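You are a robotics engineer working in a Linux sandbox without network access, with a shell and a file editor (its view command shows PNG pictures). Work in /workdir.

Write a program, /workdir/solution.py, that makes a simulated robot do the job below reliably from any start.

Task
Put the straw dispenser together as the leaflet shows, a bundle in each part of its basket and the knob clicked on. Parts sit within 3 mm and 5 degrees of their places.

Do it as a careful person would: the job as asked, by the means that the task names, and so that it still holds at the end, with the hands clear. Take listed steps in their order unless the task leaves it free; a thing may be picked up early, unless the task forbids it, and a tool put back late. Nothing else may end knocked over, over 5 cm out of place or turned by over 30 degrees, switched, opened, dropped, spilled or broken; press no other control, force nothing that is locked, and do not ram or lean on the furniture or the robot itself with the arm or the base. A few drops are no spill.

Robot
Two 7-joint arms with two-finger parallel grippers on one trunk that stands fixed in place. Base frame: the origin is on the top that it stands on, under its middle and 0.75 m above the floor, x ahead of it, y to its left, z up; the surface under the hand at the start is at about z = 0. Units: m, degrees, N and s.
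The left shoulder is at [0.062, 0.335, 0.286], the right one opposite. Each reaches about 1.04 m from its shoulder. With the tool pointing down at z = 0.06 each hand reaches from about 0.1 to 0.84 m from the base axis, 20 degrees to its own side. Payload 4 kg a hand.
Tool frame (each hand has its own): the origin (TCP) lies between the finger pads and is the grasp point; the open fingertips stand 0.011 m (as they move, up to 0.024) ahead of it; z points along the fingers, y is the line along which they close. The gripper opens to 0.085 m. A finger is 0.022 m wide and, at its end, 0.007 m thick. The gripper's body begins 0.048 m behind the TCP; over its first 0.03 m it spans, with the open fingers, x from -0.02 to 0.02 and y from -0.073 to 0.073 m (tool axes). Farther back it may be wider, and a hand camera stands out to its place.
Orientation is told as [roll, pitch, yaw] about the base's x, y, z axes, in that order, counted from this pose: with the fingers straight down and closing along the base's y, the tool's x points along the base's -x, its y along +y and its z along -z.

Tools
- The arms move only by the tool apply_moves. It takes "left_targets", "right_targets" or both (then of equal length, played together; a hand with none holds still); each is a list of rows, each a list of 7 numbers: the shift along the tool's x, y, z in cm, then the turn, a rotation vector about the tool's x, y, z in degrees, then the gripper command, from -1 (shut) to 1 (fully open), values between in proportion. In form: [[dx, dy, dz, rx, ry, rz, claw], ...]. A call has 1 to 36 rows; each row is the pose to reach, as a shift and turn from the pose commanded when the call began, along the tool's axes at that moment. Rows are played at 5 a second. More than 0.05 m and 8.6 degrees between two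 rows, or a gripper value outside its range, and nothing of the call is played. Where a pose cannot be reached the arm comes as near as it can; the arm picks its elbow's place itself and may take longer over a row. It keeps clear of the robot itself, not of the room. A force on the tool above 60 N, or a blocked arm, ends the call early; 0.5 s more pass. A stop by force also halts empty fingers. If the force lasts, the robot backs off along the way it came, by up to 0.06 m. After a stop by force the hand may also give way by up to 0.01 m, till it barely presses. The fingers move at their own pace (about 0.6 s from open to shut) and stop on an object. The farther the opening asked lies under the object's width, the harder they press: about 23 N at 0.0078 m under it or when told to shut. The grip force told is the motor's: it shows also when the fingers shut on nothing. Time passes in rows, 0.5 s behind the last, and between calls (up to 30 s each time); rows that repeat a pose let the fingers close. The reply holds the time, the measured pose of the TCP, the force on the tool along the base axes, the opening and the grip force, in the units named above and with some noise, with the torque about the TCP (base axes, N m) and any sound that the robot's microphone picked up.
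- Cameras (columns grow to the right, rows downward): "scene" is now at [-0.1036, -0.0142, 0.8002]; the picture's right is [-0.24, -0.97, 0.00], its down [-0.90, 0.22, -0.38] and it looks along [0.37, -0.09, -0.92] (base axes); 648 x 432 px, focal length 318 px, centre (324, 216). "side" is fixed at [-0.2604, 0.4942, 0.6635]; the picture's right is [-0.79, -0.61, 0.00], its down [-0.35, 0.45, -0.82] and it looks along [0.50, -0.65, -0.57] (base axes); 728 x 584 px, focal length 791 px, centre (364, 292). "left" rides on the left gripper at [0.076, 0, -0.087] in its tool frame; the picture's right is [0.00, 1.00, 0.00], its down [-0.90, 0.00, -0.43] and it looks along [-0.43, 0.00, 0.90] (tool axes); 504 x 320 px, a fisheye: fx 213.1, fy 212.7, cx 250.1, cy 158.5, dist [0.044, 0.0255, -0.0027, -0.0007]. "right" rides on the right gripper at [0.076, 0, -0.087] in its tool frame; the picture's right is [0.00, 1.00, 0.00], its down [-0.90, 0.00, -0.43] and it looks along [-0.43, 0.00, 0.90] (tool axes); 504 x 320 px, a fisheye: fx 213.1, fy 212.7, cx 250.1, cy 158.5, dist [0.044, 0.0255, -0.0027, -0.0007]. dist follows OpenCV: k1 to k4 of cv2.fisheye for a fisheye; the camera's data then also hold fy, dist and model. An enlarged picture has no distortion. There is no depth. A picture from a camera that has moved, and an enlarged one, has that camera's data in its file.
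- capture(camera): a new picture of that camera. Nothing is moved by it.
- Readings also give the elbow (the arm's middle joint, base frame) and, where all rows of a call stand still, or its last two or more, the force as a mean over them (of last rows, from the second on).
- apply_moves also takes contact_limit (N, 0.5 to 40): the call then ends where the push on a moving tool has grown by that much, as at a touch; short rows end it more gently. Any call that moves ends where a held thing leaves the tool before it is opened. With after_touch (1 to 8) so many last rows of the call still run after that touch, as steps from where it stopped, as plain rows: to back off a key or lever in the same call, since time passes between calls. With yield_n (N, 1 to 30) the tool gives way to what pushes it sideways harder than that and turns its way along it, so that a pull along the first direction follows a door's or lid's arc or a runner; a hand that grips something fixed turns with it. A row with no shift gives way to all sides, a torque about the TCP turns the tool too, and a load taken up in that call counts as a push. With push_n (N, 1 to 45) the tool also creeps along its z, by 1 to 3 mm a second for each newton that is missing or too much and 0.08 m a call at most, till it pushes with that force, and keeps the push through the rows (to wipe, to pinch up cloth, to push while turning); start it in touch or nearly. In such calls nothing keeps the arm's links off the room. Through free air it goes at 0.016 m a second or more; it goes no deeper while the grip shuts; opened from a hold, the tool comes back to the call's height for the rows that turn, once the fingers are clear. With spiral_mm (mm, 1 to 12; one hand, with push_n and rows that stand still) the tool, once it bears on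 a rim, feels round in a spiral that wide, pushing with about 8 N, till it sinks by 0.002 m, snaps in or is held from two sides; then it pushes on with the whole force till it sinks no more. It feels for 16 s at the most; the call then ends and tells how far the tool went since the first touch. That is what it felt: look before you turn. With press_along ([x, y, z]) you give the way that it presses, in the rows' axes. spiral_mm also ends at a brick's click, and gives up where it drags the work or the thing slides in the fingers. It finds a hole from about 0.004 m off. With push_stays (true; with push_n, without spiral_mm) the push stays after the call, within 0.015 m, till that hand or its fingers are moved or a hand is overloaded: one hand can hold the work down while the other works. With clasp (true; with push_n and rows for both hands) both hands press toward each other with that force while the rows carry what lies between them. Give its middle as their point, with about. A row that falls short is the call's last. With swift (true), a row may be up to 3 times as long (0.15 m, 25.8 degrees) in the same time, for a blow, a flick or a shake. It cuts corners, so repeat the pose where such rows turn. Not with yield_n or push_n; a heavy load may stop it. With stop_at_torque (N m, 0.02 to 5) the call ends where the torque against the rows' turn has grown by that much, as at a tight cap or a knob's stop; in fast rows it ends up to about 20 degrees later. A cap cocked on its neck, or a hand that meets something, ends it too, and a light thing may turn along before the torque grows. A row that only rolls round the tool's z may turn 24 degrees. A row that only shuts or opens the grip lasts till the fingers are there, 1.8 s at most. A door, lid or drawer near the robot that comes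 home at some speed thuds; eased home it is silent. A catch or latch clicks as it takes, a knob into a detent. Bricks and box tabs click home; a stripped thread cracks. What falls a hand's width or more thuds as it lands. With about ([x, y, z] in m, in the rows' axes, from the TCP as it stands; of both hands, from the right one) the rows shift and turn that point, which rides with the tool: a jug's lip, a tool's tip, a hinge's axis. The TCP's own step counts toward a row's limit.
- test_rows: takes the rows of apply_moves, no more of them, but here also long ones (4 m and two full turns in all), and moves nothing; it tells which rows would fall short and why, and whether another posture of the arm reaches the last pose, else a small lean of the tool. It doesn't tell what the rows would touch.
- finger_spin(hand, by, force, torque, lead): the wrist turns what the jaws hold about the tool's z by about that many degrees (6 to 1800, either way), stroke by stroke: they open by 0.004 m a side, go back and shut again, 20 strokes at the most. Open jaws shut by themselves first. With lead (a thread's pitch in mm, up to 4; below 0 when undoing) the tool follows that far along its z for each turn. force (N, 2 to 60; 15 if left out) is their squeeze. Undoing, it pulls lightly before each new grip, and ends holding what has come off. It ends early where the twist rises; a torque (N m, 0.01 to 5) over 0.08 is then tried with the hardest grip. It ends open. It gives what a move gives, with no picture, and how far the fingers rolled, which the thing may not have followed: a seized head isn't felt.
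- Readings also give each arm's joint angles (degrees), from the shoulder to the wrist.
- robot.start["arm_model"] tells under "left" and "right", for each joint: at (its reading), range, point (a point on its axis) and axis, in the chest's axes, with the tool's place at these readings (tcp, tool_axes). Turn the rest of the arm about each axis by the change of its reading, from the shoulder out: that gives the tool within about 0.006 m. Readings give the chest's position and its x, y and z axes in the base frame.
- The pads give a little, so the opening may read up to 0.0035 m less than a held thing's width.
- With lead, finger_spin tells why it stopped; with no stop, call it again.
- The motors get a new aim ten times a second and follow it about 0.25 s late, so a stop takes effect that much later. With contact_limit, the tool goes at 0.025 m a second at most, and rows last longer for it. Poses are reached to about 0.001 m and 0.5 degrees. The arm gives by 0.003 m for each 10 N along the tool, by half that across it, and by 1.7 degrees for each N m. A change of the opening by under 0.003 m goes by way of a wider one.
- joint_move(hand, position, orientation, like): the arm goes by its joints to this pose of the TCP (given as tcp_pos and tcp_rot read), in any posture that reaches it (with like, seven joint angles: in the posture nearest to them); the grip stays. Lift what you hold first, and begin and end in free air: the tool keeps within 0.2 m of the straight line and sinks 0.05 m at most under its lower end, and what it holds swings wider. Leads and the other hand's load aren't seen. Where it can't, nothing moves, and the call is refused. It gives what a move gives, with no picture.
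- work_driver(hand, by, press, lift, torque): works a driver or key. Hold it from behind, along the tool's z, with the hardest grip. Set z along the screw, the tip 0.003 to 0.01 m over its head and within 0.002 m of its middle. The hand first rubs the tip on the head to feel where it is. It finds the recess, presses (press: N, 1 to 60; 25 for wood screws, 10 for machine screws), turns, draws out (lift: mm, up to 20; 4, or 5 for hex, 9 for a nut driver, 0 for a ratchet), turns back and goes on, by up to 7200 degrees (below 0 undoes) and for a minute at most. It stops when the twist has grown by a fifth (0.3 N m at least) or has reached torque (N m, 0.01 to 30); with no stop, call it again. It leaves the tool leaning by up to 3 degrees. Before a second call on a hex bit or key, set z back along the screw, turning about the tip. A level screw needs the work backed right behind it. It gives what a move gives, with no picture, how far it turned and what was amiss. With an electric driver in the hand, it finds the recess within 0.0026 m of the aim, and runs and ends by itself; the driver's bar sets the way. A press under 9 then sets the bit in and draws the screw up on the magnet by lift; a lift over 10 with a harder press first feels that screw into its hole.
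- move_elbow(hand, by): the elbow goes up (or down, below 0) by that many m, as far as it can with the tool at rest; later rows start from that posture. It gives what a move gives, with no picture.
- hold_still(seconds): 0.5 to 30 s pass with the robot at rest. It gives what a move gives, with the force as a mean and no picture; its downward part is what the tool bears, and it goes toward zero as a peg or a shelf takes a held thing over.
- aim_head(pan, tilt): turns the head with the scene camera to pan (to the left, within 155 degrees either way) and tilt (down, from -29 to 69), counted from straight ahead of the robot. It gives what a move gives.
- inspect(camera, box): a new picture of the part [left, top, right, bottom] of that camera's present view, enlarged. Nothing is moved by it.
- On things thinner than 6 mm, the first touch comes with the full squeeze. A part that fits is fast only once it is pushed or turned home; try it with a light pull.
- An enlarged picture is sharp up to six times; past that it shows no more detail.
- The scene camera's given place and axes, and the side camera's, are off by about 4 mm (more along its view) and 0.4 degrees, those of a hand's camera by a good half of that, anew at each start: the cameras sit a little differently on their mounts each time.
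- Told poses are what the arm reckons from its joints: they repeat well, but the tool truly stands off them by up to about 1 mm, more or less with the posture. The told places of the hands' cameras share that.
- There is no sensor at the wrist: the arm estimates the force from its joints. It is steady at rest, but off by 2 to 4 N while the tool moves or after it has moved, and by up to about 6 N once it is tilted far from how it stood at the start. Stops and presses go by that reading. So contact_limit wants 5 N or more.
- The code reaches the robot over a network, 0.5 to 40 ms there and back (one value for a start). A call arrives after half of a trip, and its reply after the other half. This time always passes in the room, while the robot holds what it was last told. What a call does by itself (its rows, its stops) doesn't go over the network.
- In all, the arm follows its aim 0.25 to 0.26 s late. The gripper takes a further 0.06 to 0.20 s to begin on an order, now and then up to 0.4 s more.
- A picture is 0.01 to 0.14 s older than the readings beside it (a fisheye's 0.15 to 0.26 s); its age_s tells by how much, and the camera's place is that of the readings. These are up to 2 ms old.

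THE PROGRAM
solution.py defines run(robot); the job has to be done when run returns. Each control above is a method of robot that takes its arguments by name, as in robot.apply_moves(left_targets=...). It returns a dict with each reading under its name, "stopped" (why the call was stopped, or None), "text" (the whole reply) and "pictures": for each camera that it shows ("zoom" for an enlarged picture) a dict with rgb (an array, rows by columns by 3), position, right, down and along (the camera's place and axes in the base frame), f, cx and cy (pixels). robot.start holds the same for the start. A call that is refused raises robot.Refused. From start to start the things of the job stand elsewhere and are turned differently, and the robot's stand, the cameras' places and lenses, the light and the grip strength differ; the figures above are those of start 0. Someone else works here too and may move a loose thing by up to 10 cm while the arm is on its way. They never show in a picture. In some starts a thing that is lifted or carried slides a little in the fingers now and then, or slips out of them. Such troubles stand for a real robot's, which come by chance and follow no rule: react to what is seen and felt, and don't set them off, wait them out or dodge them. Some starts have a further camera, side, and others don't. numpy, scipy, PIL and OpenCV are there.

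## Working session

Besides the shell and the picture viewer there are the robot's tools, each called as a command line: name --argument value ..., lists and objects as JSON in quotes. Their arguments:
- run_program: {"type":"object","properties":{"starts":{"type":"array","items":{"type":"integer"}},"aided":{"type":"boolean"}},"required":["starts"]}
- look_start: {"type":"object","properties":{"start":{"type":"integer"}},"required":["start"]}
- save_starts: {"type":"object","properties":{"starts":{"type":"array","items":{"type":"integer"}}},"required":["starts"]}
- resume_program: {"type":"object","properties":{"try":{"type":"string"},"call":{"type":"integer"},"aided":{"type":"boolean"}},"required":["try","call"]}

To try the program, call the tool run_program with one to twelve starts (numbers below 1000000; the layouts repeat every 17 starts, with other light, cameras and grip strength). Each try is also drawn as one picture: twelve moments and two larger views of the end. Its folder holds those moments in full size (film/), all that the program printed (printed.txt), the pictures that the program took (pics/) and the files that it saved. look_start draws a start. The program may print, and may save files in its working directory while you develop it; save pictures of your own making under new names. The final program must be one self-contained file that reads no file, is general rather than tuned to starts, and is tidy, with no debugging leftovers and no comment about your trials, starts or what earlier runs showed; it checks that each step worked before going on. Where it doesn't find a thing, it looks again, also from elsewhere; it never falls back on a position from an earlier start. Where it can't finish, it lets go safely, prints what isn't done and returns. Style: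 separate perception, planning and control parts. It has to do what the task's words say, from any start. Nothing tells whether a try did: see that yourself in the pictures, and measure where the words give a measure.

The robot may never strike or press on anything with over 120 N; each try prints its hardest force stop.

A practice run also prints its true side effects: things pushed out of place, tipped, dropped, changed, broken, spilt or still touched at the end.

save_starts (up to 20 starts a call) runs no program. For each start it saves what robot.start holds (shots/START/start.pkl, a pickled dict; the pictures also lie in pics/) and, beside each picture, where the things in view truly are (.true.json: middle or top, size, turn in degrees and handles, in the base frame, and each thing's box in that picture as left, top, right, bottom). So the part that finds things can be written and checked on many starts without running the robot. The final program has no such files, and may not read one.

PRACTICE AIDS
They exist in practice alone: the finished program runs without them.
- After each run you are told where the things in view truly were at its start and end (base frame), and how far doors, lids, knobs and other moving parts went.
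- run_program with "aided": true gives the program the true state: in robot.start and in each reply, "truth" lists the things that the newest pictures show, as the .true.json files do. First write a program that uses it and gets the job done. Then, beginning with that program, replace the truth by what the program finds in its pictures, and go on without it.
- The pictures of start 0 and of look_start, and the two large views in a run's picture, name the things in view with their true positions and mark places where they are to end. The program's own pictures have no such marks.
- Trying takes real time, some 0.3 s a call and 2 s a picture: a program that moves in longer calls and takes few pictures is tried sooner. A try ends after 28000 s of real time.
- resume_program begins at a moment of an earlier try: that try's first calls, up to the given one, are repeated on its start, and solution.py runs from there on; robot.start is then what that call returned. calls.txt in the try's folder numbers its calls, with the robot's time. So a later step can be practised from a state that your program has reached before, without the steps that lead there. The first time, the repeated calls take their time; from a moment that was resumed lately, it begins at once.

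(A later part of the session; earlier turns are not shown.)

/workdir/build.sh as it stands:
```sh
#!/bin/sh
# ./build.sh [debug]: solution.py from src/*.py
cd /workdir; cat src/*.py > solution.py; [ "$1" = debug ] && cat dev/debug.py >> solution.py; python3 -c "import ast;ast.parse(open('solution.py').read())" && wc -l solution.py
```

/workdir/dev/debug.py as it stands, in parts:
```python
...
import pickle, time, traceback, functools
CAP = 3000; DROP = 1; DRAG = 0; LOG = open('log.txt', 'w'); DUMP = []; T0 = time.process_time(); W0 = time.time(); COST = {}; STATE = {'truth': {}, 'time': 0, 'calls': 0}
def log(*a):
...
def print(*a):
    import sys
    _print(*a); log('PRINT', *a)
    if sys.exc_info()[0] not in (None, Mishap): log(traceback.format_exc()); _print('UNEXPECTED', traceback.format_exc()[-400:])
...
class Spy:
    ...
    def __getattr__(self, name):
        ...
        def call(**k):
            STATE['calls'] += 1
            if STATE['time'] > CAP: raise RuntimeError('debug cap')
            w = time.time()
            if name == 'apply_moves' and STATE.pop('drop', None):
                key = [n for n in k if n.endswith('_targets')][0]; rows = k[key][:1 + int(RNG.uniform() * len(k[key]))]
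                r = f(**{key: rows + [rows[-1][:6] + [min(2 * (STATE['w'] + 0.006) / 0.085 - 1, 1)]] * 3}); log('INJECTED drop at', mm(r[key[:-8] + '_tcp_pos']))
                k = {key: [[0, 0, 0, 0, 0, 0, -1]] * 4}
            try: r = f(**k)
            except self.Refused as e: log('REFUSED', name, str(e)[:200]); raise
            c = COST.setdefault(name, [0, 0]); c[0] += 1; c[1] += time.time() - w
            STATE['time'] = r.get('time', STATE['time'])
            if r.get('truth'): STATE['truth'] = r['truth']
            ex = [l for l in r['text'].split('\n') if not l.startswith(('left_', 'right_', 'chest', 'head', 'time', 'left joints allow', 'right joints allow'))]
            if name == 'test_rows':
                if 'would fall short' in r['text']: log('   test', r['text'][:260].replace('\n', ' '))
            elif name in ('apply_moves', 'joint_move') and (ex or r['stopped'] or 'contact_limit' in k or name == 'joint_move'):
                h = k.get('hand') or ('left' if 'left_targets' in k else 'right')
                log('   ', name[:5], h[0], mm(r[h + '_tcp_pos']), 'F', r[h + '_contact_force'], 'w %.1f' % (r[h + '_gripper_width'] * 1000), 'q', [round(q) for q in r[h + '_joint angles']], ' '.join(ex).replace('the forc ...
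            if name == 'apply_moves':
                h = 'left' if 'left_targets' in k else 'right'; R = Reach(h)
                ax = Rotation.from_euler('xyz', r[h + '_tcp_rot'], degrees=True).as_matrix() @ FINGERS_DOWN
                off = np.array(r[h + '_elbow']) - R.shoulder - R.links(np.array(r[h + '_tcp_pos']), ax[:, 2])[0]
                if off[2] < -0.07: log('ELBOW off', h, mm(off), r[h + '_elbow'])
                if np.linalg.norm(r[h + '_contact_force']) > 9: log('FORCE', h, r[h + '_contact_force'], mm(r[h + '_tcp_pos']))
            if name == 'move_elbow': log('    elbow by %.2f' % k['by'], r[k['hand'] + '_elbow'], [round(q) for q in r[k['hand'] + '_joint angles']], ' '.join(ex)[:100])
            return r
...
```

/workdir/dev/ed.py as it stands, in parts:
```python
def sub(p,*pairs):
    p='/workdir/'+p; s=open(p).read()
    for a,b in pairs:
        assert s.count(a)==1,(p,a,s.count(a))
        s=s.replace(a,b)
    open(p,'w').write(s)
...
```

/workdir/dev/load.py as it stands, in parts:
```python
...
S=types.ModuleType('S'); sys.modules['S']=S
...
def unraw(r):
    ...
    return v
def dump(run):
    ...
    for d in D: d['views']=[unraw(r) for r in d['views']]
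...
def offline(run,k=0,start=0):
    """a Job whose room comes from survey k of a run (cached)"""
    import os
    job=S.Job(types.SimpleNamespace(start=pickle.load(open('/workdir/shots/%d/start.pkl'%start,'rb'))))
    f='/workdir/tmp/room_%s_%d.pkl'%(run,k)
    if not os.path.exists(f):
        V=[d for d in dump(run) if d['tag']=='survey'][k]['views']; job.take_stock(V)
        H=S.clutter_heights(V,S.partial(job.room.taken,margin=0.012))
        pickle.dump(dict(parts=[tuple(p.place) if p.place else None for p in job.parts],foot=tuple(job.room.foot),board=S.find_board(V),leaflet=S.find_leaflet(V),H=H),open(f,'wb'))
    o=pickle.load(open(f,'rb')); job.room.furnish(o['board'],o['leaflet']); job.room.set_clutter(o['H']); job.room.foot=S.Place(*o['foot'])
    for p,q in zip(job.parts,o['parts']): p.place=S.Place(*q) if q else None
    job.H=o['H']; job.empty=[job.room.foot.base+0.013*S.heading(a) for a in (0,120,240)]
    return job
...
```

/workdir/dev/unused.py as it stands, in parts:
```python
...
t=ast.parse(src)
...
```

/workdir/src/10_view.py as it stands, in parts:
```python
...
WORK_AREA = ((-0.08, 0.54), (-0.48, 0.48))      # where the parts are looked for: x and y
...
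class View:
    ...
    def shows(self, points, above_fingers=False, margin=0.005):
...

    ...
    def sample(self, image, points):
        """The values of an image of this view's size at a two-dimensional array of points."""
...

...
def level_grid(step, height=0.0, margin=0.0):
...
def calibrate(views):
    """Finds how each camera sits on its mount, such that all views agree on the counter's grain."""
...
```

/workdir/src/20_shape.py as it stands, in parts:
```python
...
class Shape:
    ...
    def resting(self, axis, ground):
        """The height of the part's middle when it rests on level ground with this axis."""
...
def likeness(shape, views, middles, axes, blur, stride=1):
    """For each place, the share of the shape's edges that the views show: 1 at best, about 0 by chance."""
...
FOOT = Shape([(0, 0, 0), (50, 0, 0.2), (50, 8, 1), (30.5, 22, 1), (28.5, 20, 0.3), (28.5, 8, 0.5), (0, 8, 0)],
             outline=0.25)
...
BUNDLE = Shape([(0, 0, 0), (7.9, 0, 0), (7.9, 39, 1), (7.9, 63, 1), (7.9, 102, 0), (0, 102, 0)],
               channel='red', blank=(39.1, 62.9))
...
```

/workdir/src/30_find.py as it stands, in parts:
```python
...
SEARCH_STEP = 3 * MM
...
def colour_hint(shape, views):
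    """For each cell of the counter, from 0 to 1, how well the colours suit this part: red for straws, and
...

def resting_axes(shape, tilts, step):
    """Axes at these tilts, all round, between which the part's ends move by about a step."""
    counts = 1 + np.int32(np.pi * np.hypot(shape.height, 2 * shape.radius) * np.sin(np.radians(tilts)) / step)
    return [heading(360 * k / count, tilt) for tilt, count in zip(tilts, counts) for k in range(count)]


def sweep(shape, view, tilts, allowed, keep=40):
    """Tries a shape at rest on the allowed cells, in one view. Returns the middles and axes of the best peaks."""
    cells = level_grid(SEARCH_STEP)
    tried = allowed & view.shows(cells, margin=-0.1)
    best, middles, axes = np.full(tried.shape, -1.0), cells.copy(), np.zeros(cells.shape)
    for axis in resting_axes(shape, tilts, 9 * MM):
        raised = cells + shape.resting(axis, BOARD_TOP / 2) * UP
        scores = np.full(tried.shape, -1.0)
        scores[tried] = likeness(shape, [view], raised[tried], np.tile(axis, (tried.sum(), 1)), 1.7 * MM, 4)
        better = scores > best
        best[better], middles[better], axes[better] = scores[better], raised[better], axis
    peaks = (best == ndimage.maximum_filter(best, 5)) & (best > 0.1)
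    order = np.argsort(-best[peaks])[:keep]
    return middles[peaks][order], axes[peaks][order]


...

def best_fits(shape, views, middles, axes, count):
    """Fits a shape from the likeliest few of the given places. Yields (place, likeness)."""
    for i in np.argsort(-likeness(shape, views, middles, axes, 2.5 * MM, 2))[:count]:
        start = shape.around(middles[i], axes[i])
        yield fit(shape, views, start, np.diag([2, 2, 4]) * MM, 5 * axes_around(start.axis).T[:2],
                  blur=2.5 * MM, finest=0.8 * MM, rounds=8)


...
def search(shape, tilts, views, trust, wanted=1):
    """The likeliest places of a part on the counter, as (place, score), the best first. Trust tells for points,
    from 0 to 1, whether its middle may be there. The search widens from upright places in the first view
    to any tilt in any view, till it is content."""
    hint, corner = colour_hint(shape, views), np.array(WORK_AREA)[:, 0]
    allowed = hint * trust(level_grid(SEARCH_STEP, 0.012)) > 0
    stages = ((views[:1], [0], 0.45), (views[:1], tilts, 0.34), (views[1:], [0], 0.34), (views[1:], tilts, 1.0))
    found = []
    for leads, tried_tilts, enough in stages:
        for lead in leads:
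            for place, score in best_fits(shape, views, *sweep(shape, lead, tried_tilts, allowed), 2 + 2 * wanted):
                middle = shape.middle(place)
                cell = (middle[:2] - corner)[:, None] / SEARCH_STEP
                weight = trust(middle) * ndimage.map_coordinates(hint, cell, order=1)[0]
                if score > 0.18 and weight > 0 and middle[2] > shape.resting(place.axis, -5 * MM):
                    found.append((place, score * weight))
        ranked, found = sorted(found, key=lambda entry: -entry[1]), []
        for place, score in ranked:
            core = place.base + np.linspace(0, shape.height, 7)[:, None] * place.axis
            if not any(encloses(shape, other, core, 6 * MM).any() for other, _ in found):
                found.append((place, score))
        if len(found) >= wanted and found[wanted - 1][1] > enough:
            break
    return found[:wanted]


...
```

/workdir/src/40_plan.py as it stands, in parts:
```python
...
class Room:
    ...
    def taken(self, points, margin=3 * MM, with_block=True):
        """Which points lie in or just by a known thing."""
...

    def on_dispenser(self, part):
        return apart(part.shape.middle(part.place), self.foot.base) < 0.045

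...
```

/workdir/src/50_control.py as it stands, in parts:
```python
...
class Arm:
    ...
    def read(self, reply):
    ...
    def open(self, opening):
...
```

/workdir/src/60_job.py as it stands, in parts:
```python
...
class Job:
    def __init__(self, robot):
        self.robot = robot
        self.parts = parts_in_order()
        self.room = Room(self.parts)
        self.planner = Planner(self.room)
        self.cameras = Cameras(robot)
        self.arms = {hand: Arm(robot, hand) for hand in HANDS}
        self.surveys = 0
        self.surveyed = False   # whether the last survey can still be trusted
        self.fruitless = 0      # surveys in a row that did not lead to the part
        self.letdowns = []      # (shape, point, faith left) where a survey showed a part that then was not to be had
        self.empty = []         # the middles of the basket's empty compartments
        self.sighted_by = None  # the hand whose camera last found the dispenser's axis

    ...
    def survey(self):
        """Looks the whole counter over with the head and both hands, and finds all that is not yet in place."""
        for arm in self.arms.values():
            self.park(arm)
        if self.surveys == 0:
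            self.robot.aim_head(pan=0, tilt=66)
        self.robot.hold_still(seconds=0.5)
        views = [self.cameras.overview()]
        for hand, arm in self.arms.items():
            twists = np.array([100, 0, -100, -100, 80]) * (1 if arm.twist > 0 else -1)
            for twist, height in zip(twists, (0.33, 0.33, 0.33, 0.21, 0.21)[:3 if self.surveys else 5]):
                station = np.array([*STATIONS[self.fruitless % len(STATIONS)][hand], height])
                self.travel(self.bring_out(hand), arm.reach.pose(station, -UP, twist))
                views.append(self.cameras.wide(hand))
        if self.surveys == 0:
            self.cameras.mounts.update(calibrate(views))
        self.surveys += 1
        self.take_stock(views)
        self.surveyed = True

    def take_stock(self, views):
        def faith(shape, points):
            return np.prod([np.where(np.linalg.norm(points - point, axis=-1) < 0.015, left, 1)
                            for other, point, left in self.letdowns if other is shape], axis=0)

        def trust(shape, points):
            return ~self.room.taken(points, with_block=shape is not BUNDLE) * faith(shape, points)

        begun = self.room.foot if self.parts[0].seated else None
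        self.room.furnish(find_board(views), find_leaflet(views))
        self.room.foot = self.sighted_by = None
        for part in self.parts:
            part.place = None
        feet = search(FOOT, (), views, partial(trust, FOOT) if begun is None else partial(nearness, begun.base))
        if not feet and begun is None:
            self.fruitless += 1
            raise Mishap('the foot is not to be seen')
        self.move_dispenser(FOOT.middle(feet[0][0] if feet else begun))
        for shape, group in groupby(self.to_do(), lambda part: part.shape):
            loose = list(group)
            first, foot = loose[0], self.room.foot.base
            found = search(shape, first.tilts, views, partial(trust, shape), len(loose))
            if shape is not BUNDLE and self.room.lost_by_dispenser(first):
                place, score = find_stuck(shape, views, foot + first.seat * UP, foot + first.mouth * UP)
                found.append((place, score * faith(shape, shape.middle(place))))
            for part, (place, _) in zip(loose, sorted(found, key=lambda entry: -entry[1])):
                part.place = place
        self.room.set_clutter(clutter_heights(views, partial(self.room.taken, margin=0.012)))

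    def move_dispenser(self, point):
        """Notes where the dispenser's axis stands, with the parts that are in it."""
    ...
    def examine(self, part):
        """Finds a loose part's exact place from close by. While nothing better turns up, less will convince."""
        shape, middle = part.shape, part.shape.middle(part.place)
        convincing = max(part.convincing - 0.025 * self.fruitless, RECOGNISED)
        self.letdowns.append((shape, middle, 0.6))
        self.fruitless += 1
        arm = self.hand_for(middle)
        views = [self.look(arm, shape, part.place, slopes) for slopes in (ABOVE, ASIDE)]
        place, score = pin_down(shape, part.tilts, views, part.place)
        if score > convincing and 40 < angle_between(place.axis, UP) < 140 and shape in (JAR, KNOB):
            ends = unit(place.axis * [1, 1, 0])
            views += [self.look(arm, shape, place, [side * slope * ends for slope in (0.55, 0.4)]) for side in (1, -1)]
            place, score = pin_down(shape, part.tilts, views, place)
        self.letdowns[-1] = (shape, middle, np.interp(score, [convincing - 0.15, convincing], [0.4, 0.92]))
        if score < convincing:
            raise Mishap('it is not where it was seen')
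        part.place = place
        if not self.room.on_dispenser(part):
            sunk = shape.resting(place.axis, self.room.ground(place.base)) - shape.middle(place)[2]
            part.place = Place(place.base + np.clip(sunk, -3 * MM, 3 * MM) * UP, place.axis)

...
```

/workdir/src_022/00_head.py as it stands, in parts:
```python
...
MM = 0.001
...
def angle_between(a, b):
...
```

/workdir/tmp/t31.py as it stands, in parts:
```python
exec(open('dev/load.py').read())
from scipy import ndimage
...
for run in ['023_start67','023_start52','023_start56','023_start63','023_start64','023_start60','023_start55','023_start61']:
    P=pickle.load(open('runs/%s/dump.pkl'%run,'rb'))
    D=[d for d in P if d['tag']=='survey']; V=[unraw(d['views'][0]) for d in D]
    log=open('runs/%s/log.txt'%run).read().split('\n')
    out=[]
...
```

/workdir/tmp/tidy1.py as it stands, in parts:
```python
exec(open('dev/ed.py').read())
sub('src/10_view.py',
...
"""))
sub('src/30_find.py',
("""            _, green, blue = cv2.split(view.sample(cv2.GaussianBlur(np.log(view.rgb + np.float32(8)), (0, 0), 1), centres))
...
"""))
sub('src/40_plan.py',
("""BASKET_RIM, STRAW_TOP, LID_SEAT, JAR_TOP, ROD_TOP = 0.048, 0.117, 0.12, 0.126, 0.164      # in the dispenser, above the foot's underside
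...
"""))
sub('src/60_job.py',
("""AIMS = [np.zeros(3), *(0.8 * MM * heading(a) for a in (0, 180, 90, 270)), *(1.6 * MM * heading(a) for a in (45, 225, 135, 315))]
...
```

View /workdir/tmp/a.png

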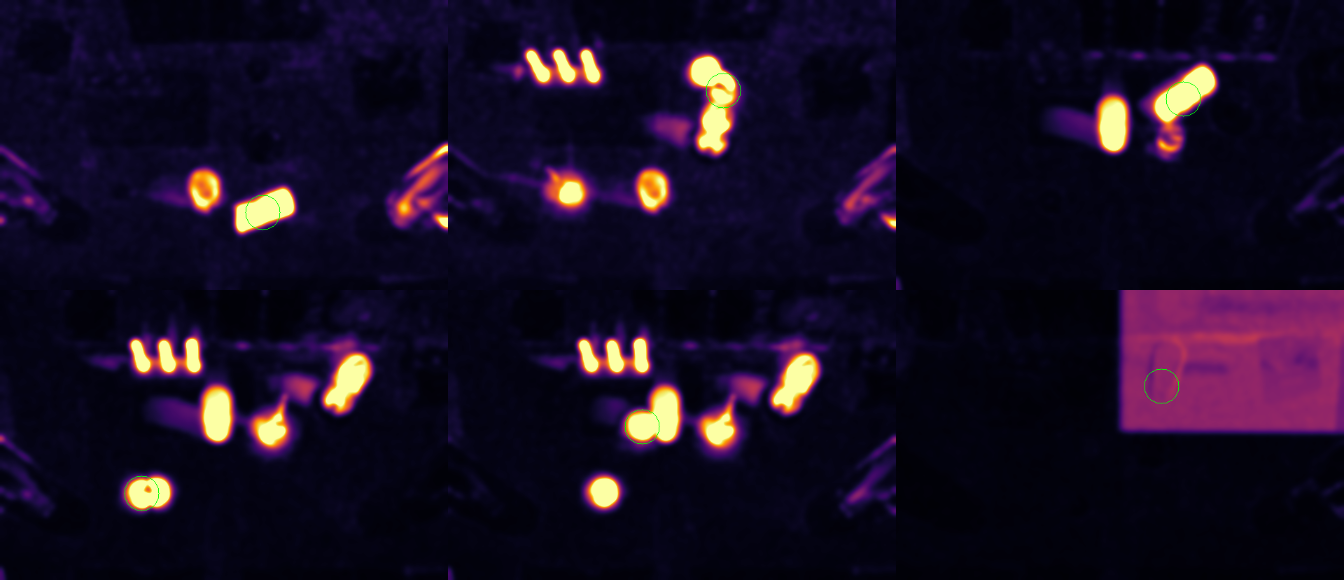

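```bash
cd /workdir && cat > tmp/e.py <<'E'
exec(open('dev/ed.py').read())
sub('src/30_find.py',
('''def resting_axes(shape, tilts, step):''','''def changed_cells(before, after):
    """The cells of the counter at which two views from one place differ by more than their exposure."""
    cells = level_grid(SEARCH_STEP, 0.012)
    old, new = (view.sample(cv2.GaussianBlur(np.log(view.rgb + np.float32(10)), (0, 0), 2), cells)
                for view in (before, after))
    change = np.uint8(np.clip(128 + 100 * (new - old), 0, 255))
    change = cv2.absdiff(change, cv2.medianBlur(change, 51)).max(axis=2)
    return ndimage.binary_dilation(cv2.GaussianBlur(change, (0, 0), 2) > 15, iterations=5)


def at_points(cells, points):
    """The values that the search cells have under these points."""
    index = (np.reshape(points, (-1, 3))[:, :2] - np.array(WORK_AREA)[:, 0]) / SEARCH_STEP
    return ndimage.map_coordinates(np.float32(cells), index.T, order=1).reshape(np.shape(points)[:-1])


def resting_axes(shape, tilts, step):'''),
('''def sweep(shape, view, tilts, allowed, keep=40):
    """Tries a shape at rest on the allowed cells, in one view. Returns the middles and axes of the best peaks."""
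    cells = level_grid(SEARCH_STEP)
    tried = allowed & view.shows(cells, margin=-0.1)
''','''def sweep(shape, view, tilts, weights, keep=40):
    """Tries a shape at rest on the cells with a weight, in one view. Returns the middles and axes of the best peaks."""
    cells = level_grid(SEARCH_STEP)
    tried = (weights > 0) & view.shows(cells, margin=-0.1)
'''),
("np.argsort(-best[peaks])[:keep]","np.argsort(-(best * weights)[peaks])[:keep]"),
('''def best_fits(shape, views, middles, axes, count):
    """Fits a shape from the likeliest few of the given places. Yields (place, likeness)."""
    for i in np.argsort(-likeness(shape, views, middles, axes, 2.5 * MM, 2))[:count]:
''','''def best_fits(shape, views, middles, axes, count, weights=1.0):
    """Fits a shape from the likeliest few of the given places. Yields (place, likeness)."""
    for i in np.argsort(-weights * likeness(shape, views, middles, axes, 2.5 * MM, 2))[:count]:
'''),
('''    hint, corner = colour_hint(shape, views), np.array(WORK_AREA)[:, 0]
    allowed = hint * trust(level_grid(SEARCH_STEP, 0.012)) > 0
''','''    hint = colour_hint(shape, views)
    weights = hint * trust(level_grid(SEARCH_STEP, 0.012))
'''),
('''            for place, score in best_fits(shape, views, *sweep(shape, lead, tried_tilts, allowed), 2 + 2 * wanted):
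                middle = shape.middle(place)
                cell = (middle[:2] - corner)[:, None] / SEARCH_STEP
                weight = trust(middle) * ndimage.map_coordinates(hint, cell, order=1)[0]
''','''            middles, axes = sweep(shape, lead, tried_tilts, weights)
            for place, score in best_fits(shape, views, middles, axes, 2 + 2 * wanted, at_points(weights, middles)):
                middle = shape.middle(place)
                weight = trust(middle) * at_points(hint, middle)
'''))
sub('src/40_plan.py',
('''    def on_dispenser(self, part):''','''    def admits(self, shape, place):
        """Whether a part can be there at all: neither sunk in the counter nor inside a fixture."""
        middle = shape.middle(place)
        return middle[2] > shape.resting(place.axis, -0.01) and all(thing(middle) > 0 for thing in self.fixtures)

    def on_dispenser(self, part):'''))
sub('src/60_job.py',
('''        self.surveys = 0
''','''        self.first_sight = None     # the head's view of the counter before anything was touched
'''),
('''        if self.surveys == 0:
            self.robot.aim_head(pan=0, tilt=66)
''','''        is_first = self.first_sight is None
        if is_first:
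            self.robot.aim_head(pan=0, tilt=66)
'''),
("[:3 if self.surveys else 5]","[:5 if is_first else 3]"),
('''        if self.surveys == 0:
            self.cameras.mounts.update(calibrate(views))
        self.surveys += 1
''','''        if is_first:
            self.cameras.mounts.update(calibrate(views))
            self.first_sight = views[0]
'''),
('''        def trust(shape, points):
            return ~self.room.taken(points, with_block=shape is not BUNDLE) * faith(shape, points)

''','''        def trust(shape, left_at, points):
            """A part that has left the fingers is likeliest right there, or where the counter looks new."""
            free = ~self.room.taken(points, with_block=shape is not BUNDLE) * faith(shape, points)
            if left_at is None or shape is BUNDLE:
                return free
            right_there = np.linalg.norm((points - left_at)[..., :2], axis=-1) < 0.04
            return free * (0.6 + 0.4 * np.maximum(right_there, at_points(changed, points)))

        changed = changed_cells(self.first_sight, views[0])
'''),
("partial(trust, FOOT) if","partial(trust, FOOT, None) if"),
("partial(trust, shape), len(loose))","partial(trust, shape, first.left_at), len(loose))"),
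('''        self.letdowns[-1] = (shape''','''        score *= self.room.admits(shape, place)
        self.letdowns[-1] = (shape'''))
sub('dev/load.py',("['views']; job.take_stock(V)","['views']; job.first_sight=V[0]; job.take_stock(V)"))
E
python3 tmp/e.py && ./build.sh && python3 dev/unused.py; awk 'length>120 {print FILENAME":"FNR": "$0}' src/*.py
# z errors of true close fits
grep -h " pin " runs/02[0-3]*/log.txt | python3 -c "
import sys,re,numpy as np
Z=[]
for l in sys.stdin:
    m=re.search(r'pin (\w+) .*err \[(\S+) (\S+) (\S+)\].*\) (\S+)',l)
    if m:
        e=[float(x) for x in m.groups()[1:4]]
        if np.hypot(e[0],e[1])<8 and float(m.group(5))>0.3: Z.append((e[2],m.group(1),m.group(5)))
Z.sort(); print(len(Z),Z[:8],Z[-5:])"
cat > tmp/t32.py <<'E'
exec(open('dev/load.py').read())
import re
for run in sys.argv[1:]:
    P=pickle.load(open('runs/%s/dump.pkl'%run,'rb')); D=[d for d in P if d['tag']=='survey']; first=unraw(D[0]['views'][0])
    log=open('runs/%s/log.txt'%run).read().split('\n'); log=[l for l in log if len(l.split())>4 and l.split()[1].isdigit()]
    for k,d in enumerate(D):
        pr=[l for l in log if 'PRINT' in l and int(l.split()[1])<d['call']]
        if not pr: continue
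        name=pr[-1].split('PRINT ')[1].split(':')[0]
        inj=[l for l in log if 'INJECTED' in l and int(l.split()[1])<d['call']]
        if 'bundle' in name or not inj or (run[-2:]!='67' and 'slipped' not in pr[-1]) or (run[-2:]=='67' and k>7): continue
        job=S.Job(types.SimpleNamespace(start=pickle.load(open('/workdir/shots/0/start.pkl','rb')))); job.first_sight=first
        foot=[t for t in d['truth'] if t['name'].endswith('foot')][0]['centre']
        for p in job.parts:
            if p.name==name: break
            p.seated=True
        job.move_dispenser(np.array(foot)); job.parts[:]=job.parts[:job.parts.index(p)+1]
        p.left_at=np.array([float(x) for x in re.search(r'\[(.*)\]',inj[-1]).group(1).split()])/1000
        t0=time.time(); job.take_stock([unraw(v) for v in d['views']]); t=[t for t in d['truth'] if t['name'].endswith(name)]
        print(run,k,name,'err',(p.shape.middle(p.place)-t[0]['centre'])*1000 if t and p.place else None,'tilt',round(S.angle_between(p.place.axis,S.UP)) if p.place else None,t[0]['tilt'] if t else None,'%.0fs'%(time.time()-t0),flush=True)
E
(timeout 560 python3 tmp/t32.py 023_start67 023_start52 023_start56 023_start63 > tmp/o1 2>&1 & timeout 560 python3 tmp/t32.py 023_start64 023_start60 023_start55 023_start61 > tmp/o2 2>&1; wait); cat tmp/o1 tmp/o2
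```

```text
1991 solution.py
430 [(-3.8, 'basket', '0.46'), (-3.2, 'basket', '0.54'), (-3.1, 'basket', '0.74'), (-3.0, 'bundle', '0.45'), (-3.0, 'knob', '0.49'), (-2.9, 'knob', '0.74'), (-2.9, 'knob', '0.79'), (-2.8, 'knob', '0.75')] [(2.1, 'jar', '0.63'), (2.2, 'bundle', '0.40'), (2.3, 'jar', '0.69'), (2.5, 'bundle', '0.50'), (2.8, 'bundle', '0.47')]
023_start67 1 jar err [0.56 1.88 0.44] tilt 90 90 24s
023_start67 2 basket err [ 0.19 -0.1  -0.81] tilt 91 90 97s
023_start67 5 lid err [-0.9   0.58  0.41] tilt 92 90 53s
023_start67 6 lid err [-109.95   25.23   94.06] tilt 5 90 54s
023_start67 7 lid err [ 42.22 302.57  11.58] tilt 97 90 44s
023_start52 1 jar err [-0.18 -0.44 -1.01] tilt 89 90 21s
023_start52 2 basket err [-0.51 -0.61 -2.34] tilt 0 0 3s
023_start52 6 lid err [-0.51  0.37 -1.34] tilt 2 0 3s
023_start52 8 lid err [-0.35  0.5  -1.03] tilt 1 0 3s
023_start52 9 knob err [ 0.56 -0.59 -1.9 ] tilt 4 0 3s
023_start56 1 jar err [-0.03  0.17  0.01] tilt 89 90 20s
023_start56 2 basket err [-0.32 -1.75 -1.3 ] tilt 90 90 85s
023_start56 3 basket err [ 1.55 -0.45 -2.04] tilt 0 0 3s
023_start56 7 lid err [ 1.31 -1.47 -0.94] tilt 0 0 3s
023_start56 8 knob err [ 0.49 -0.77 -2.93] tilt 89 90 3s
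023_start63 2 jar err [203.09 -34.36   3.72] tilt 122 0 89s
023_start64 1 jar err [-0.94 -0.35 -0.69] tilt 89 90 25s
023_start64 2 jar err [-0.53 -0.09 -0.38] tilt 0 0 23s
023_start64 3 basket err [-1.44  0.84 -1.95] tilt 90 90 22s
023_start64 7 lid err [-0.88  0.41  0.16] tilt 0 0 3s
023_start64 8 knob err [-1.07 -0.58 -0.91] tilt 7 90 5s
023_start60 1 jar err [ 0.33 -0.39 -1.08] tilt 0 0 22s
023_start60 2 basket err [ 1.32  1.23 -2.48] tilt 91 90 97s
023_start60 4 lid err [ 0.64 -0.13 -1.33] tilt 2 0 3s
023_start60 5 knob err [-0.05 -1.42 -3.78] tilt 93 90 4s
023_start55 1 jar err [-0.07 -0.72 -0.09] tilt 102 102 23s
023_start55 2 basket err [-0.42 -0.25 -0.84] tilt 90 90 20s
023_start55 4 lid err [ 0.33 -1.37 -0.04] tilt 0 0 3s
023_start55 5 knob err [-0.52 -0.67  0.7 ] tilt 3 0 3s
023_start61 1 jar err [0.54 0.69 1.09] tilt 90 90 22s
023_start61 2 basket err [ 0.66  0.69 -1.65] tilt 0 0 3s
023_start61 5 lid err [0.75 1.02 0.69] tilt 1 0 4s
023_start61 6 knob err [ 0.61 -0.7  -0.63] tilt 3 0 3s
```

```bash
cd /workdir && sed -i 's/CAP = 3000; DROP = 1/CAP = 2400; DROP = 0/' dev/debug.py && ./build.sh && cp -r src src_024 && grep -c "development hooks" solution.py
```

```text
1991 solution.py
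0
```

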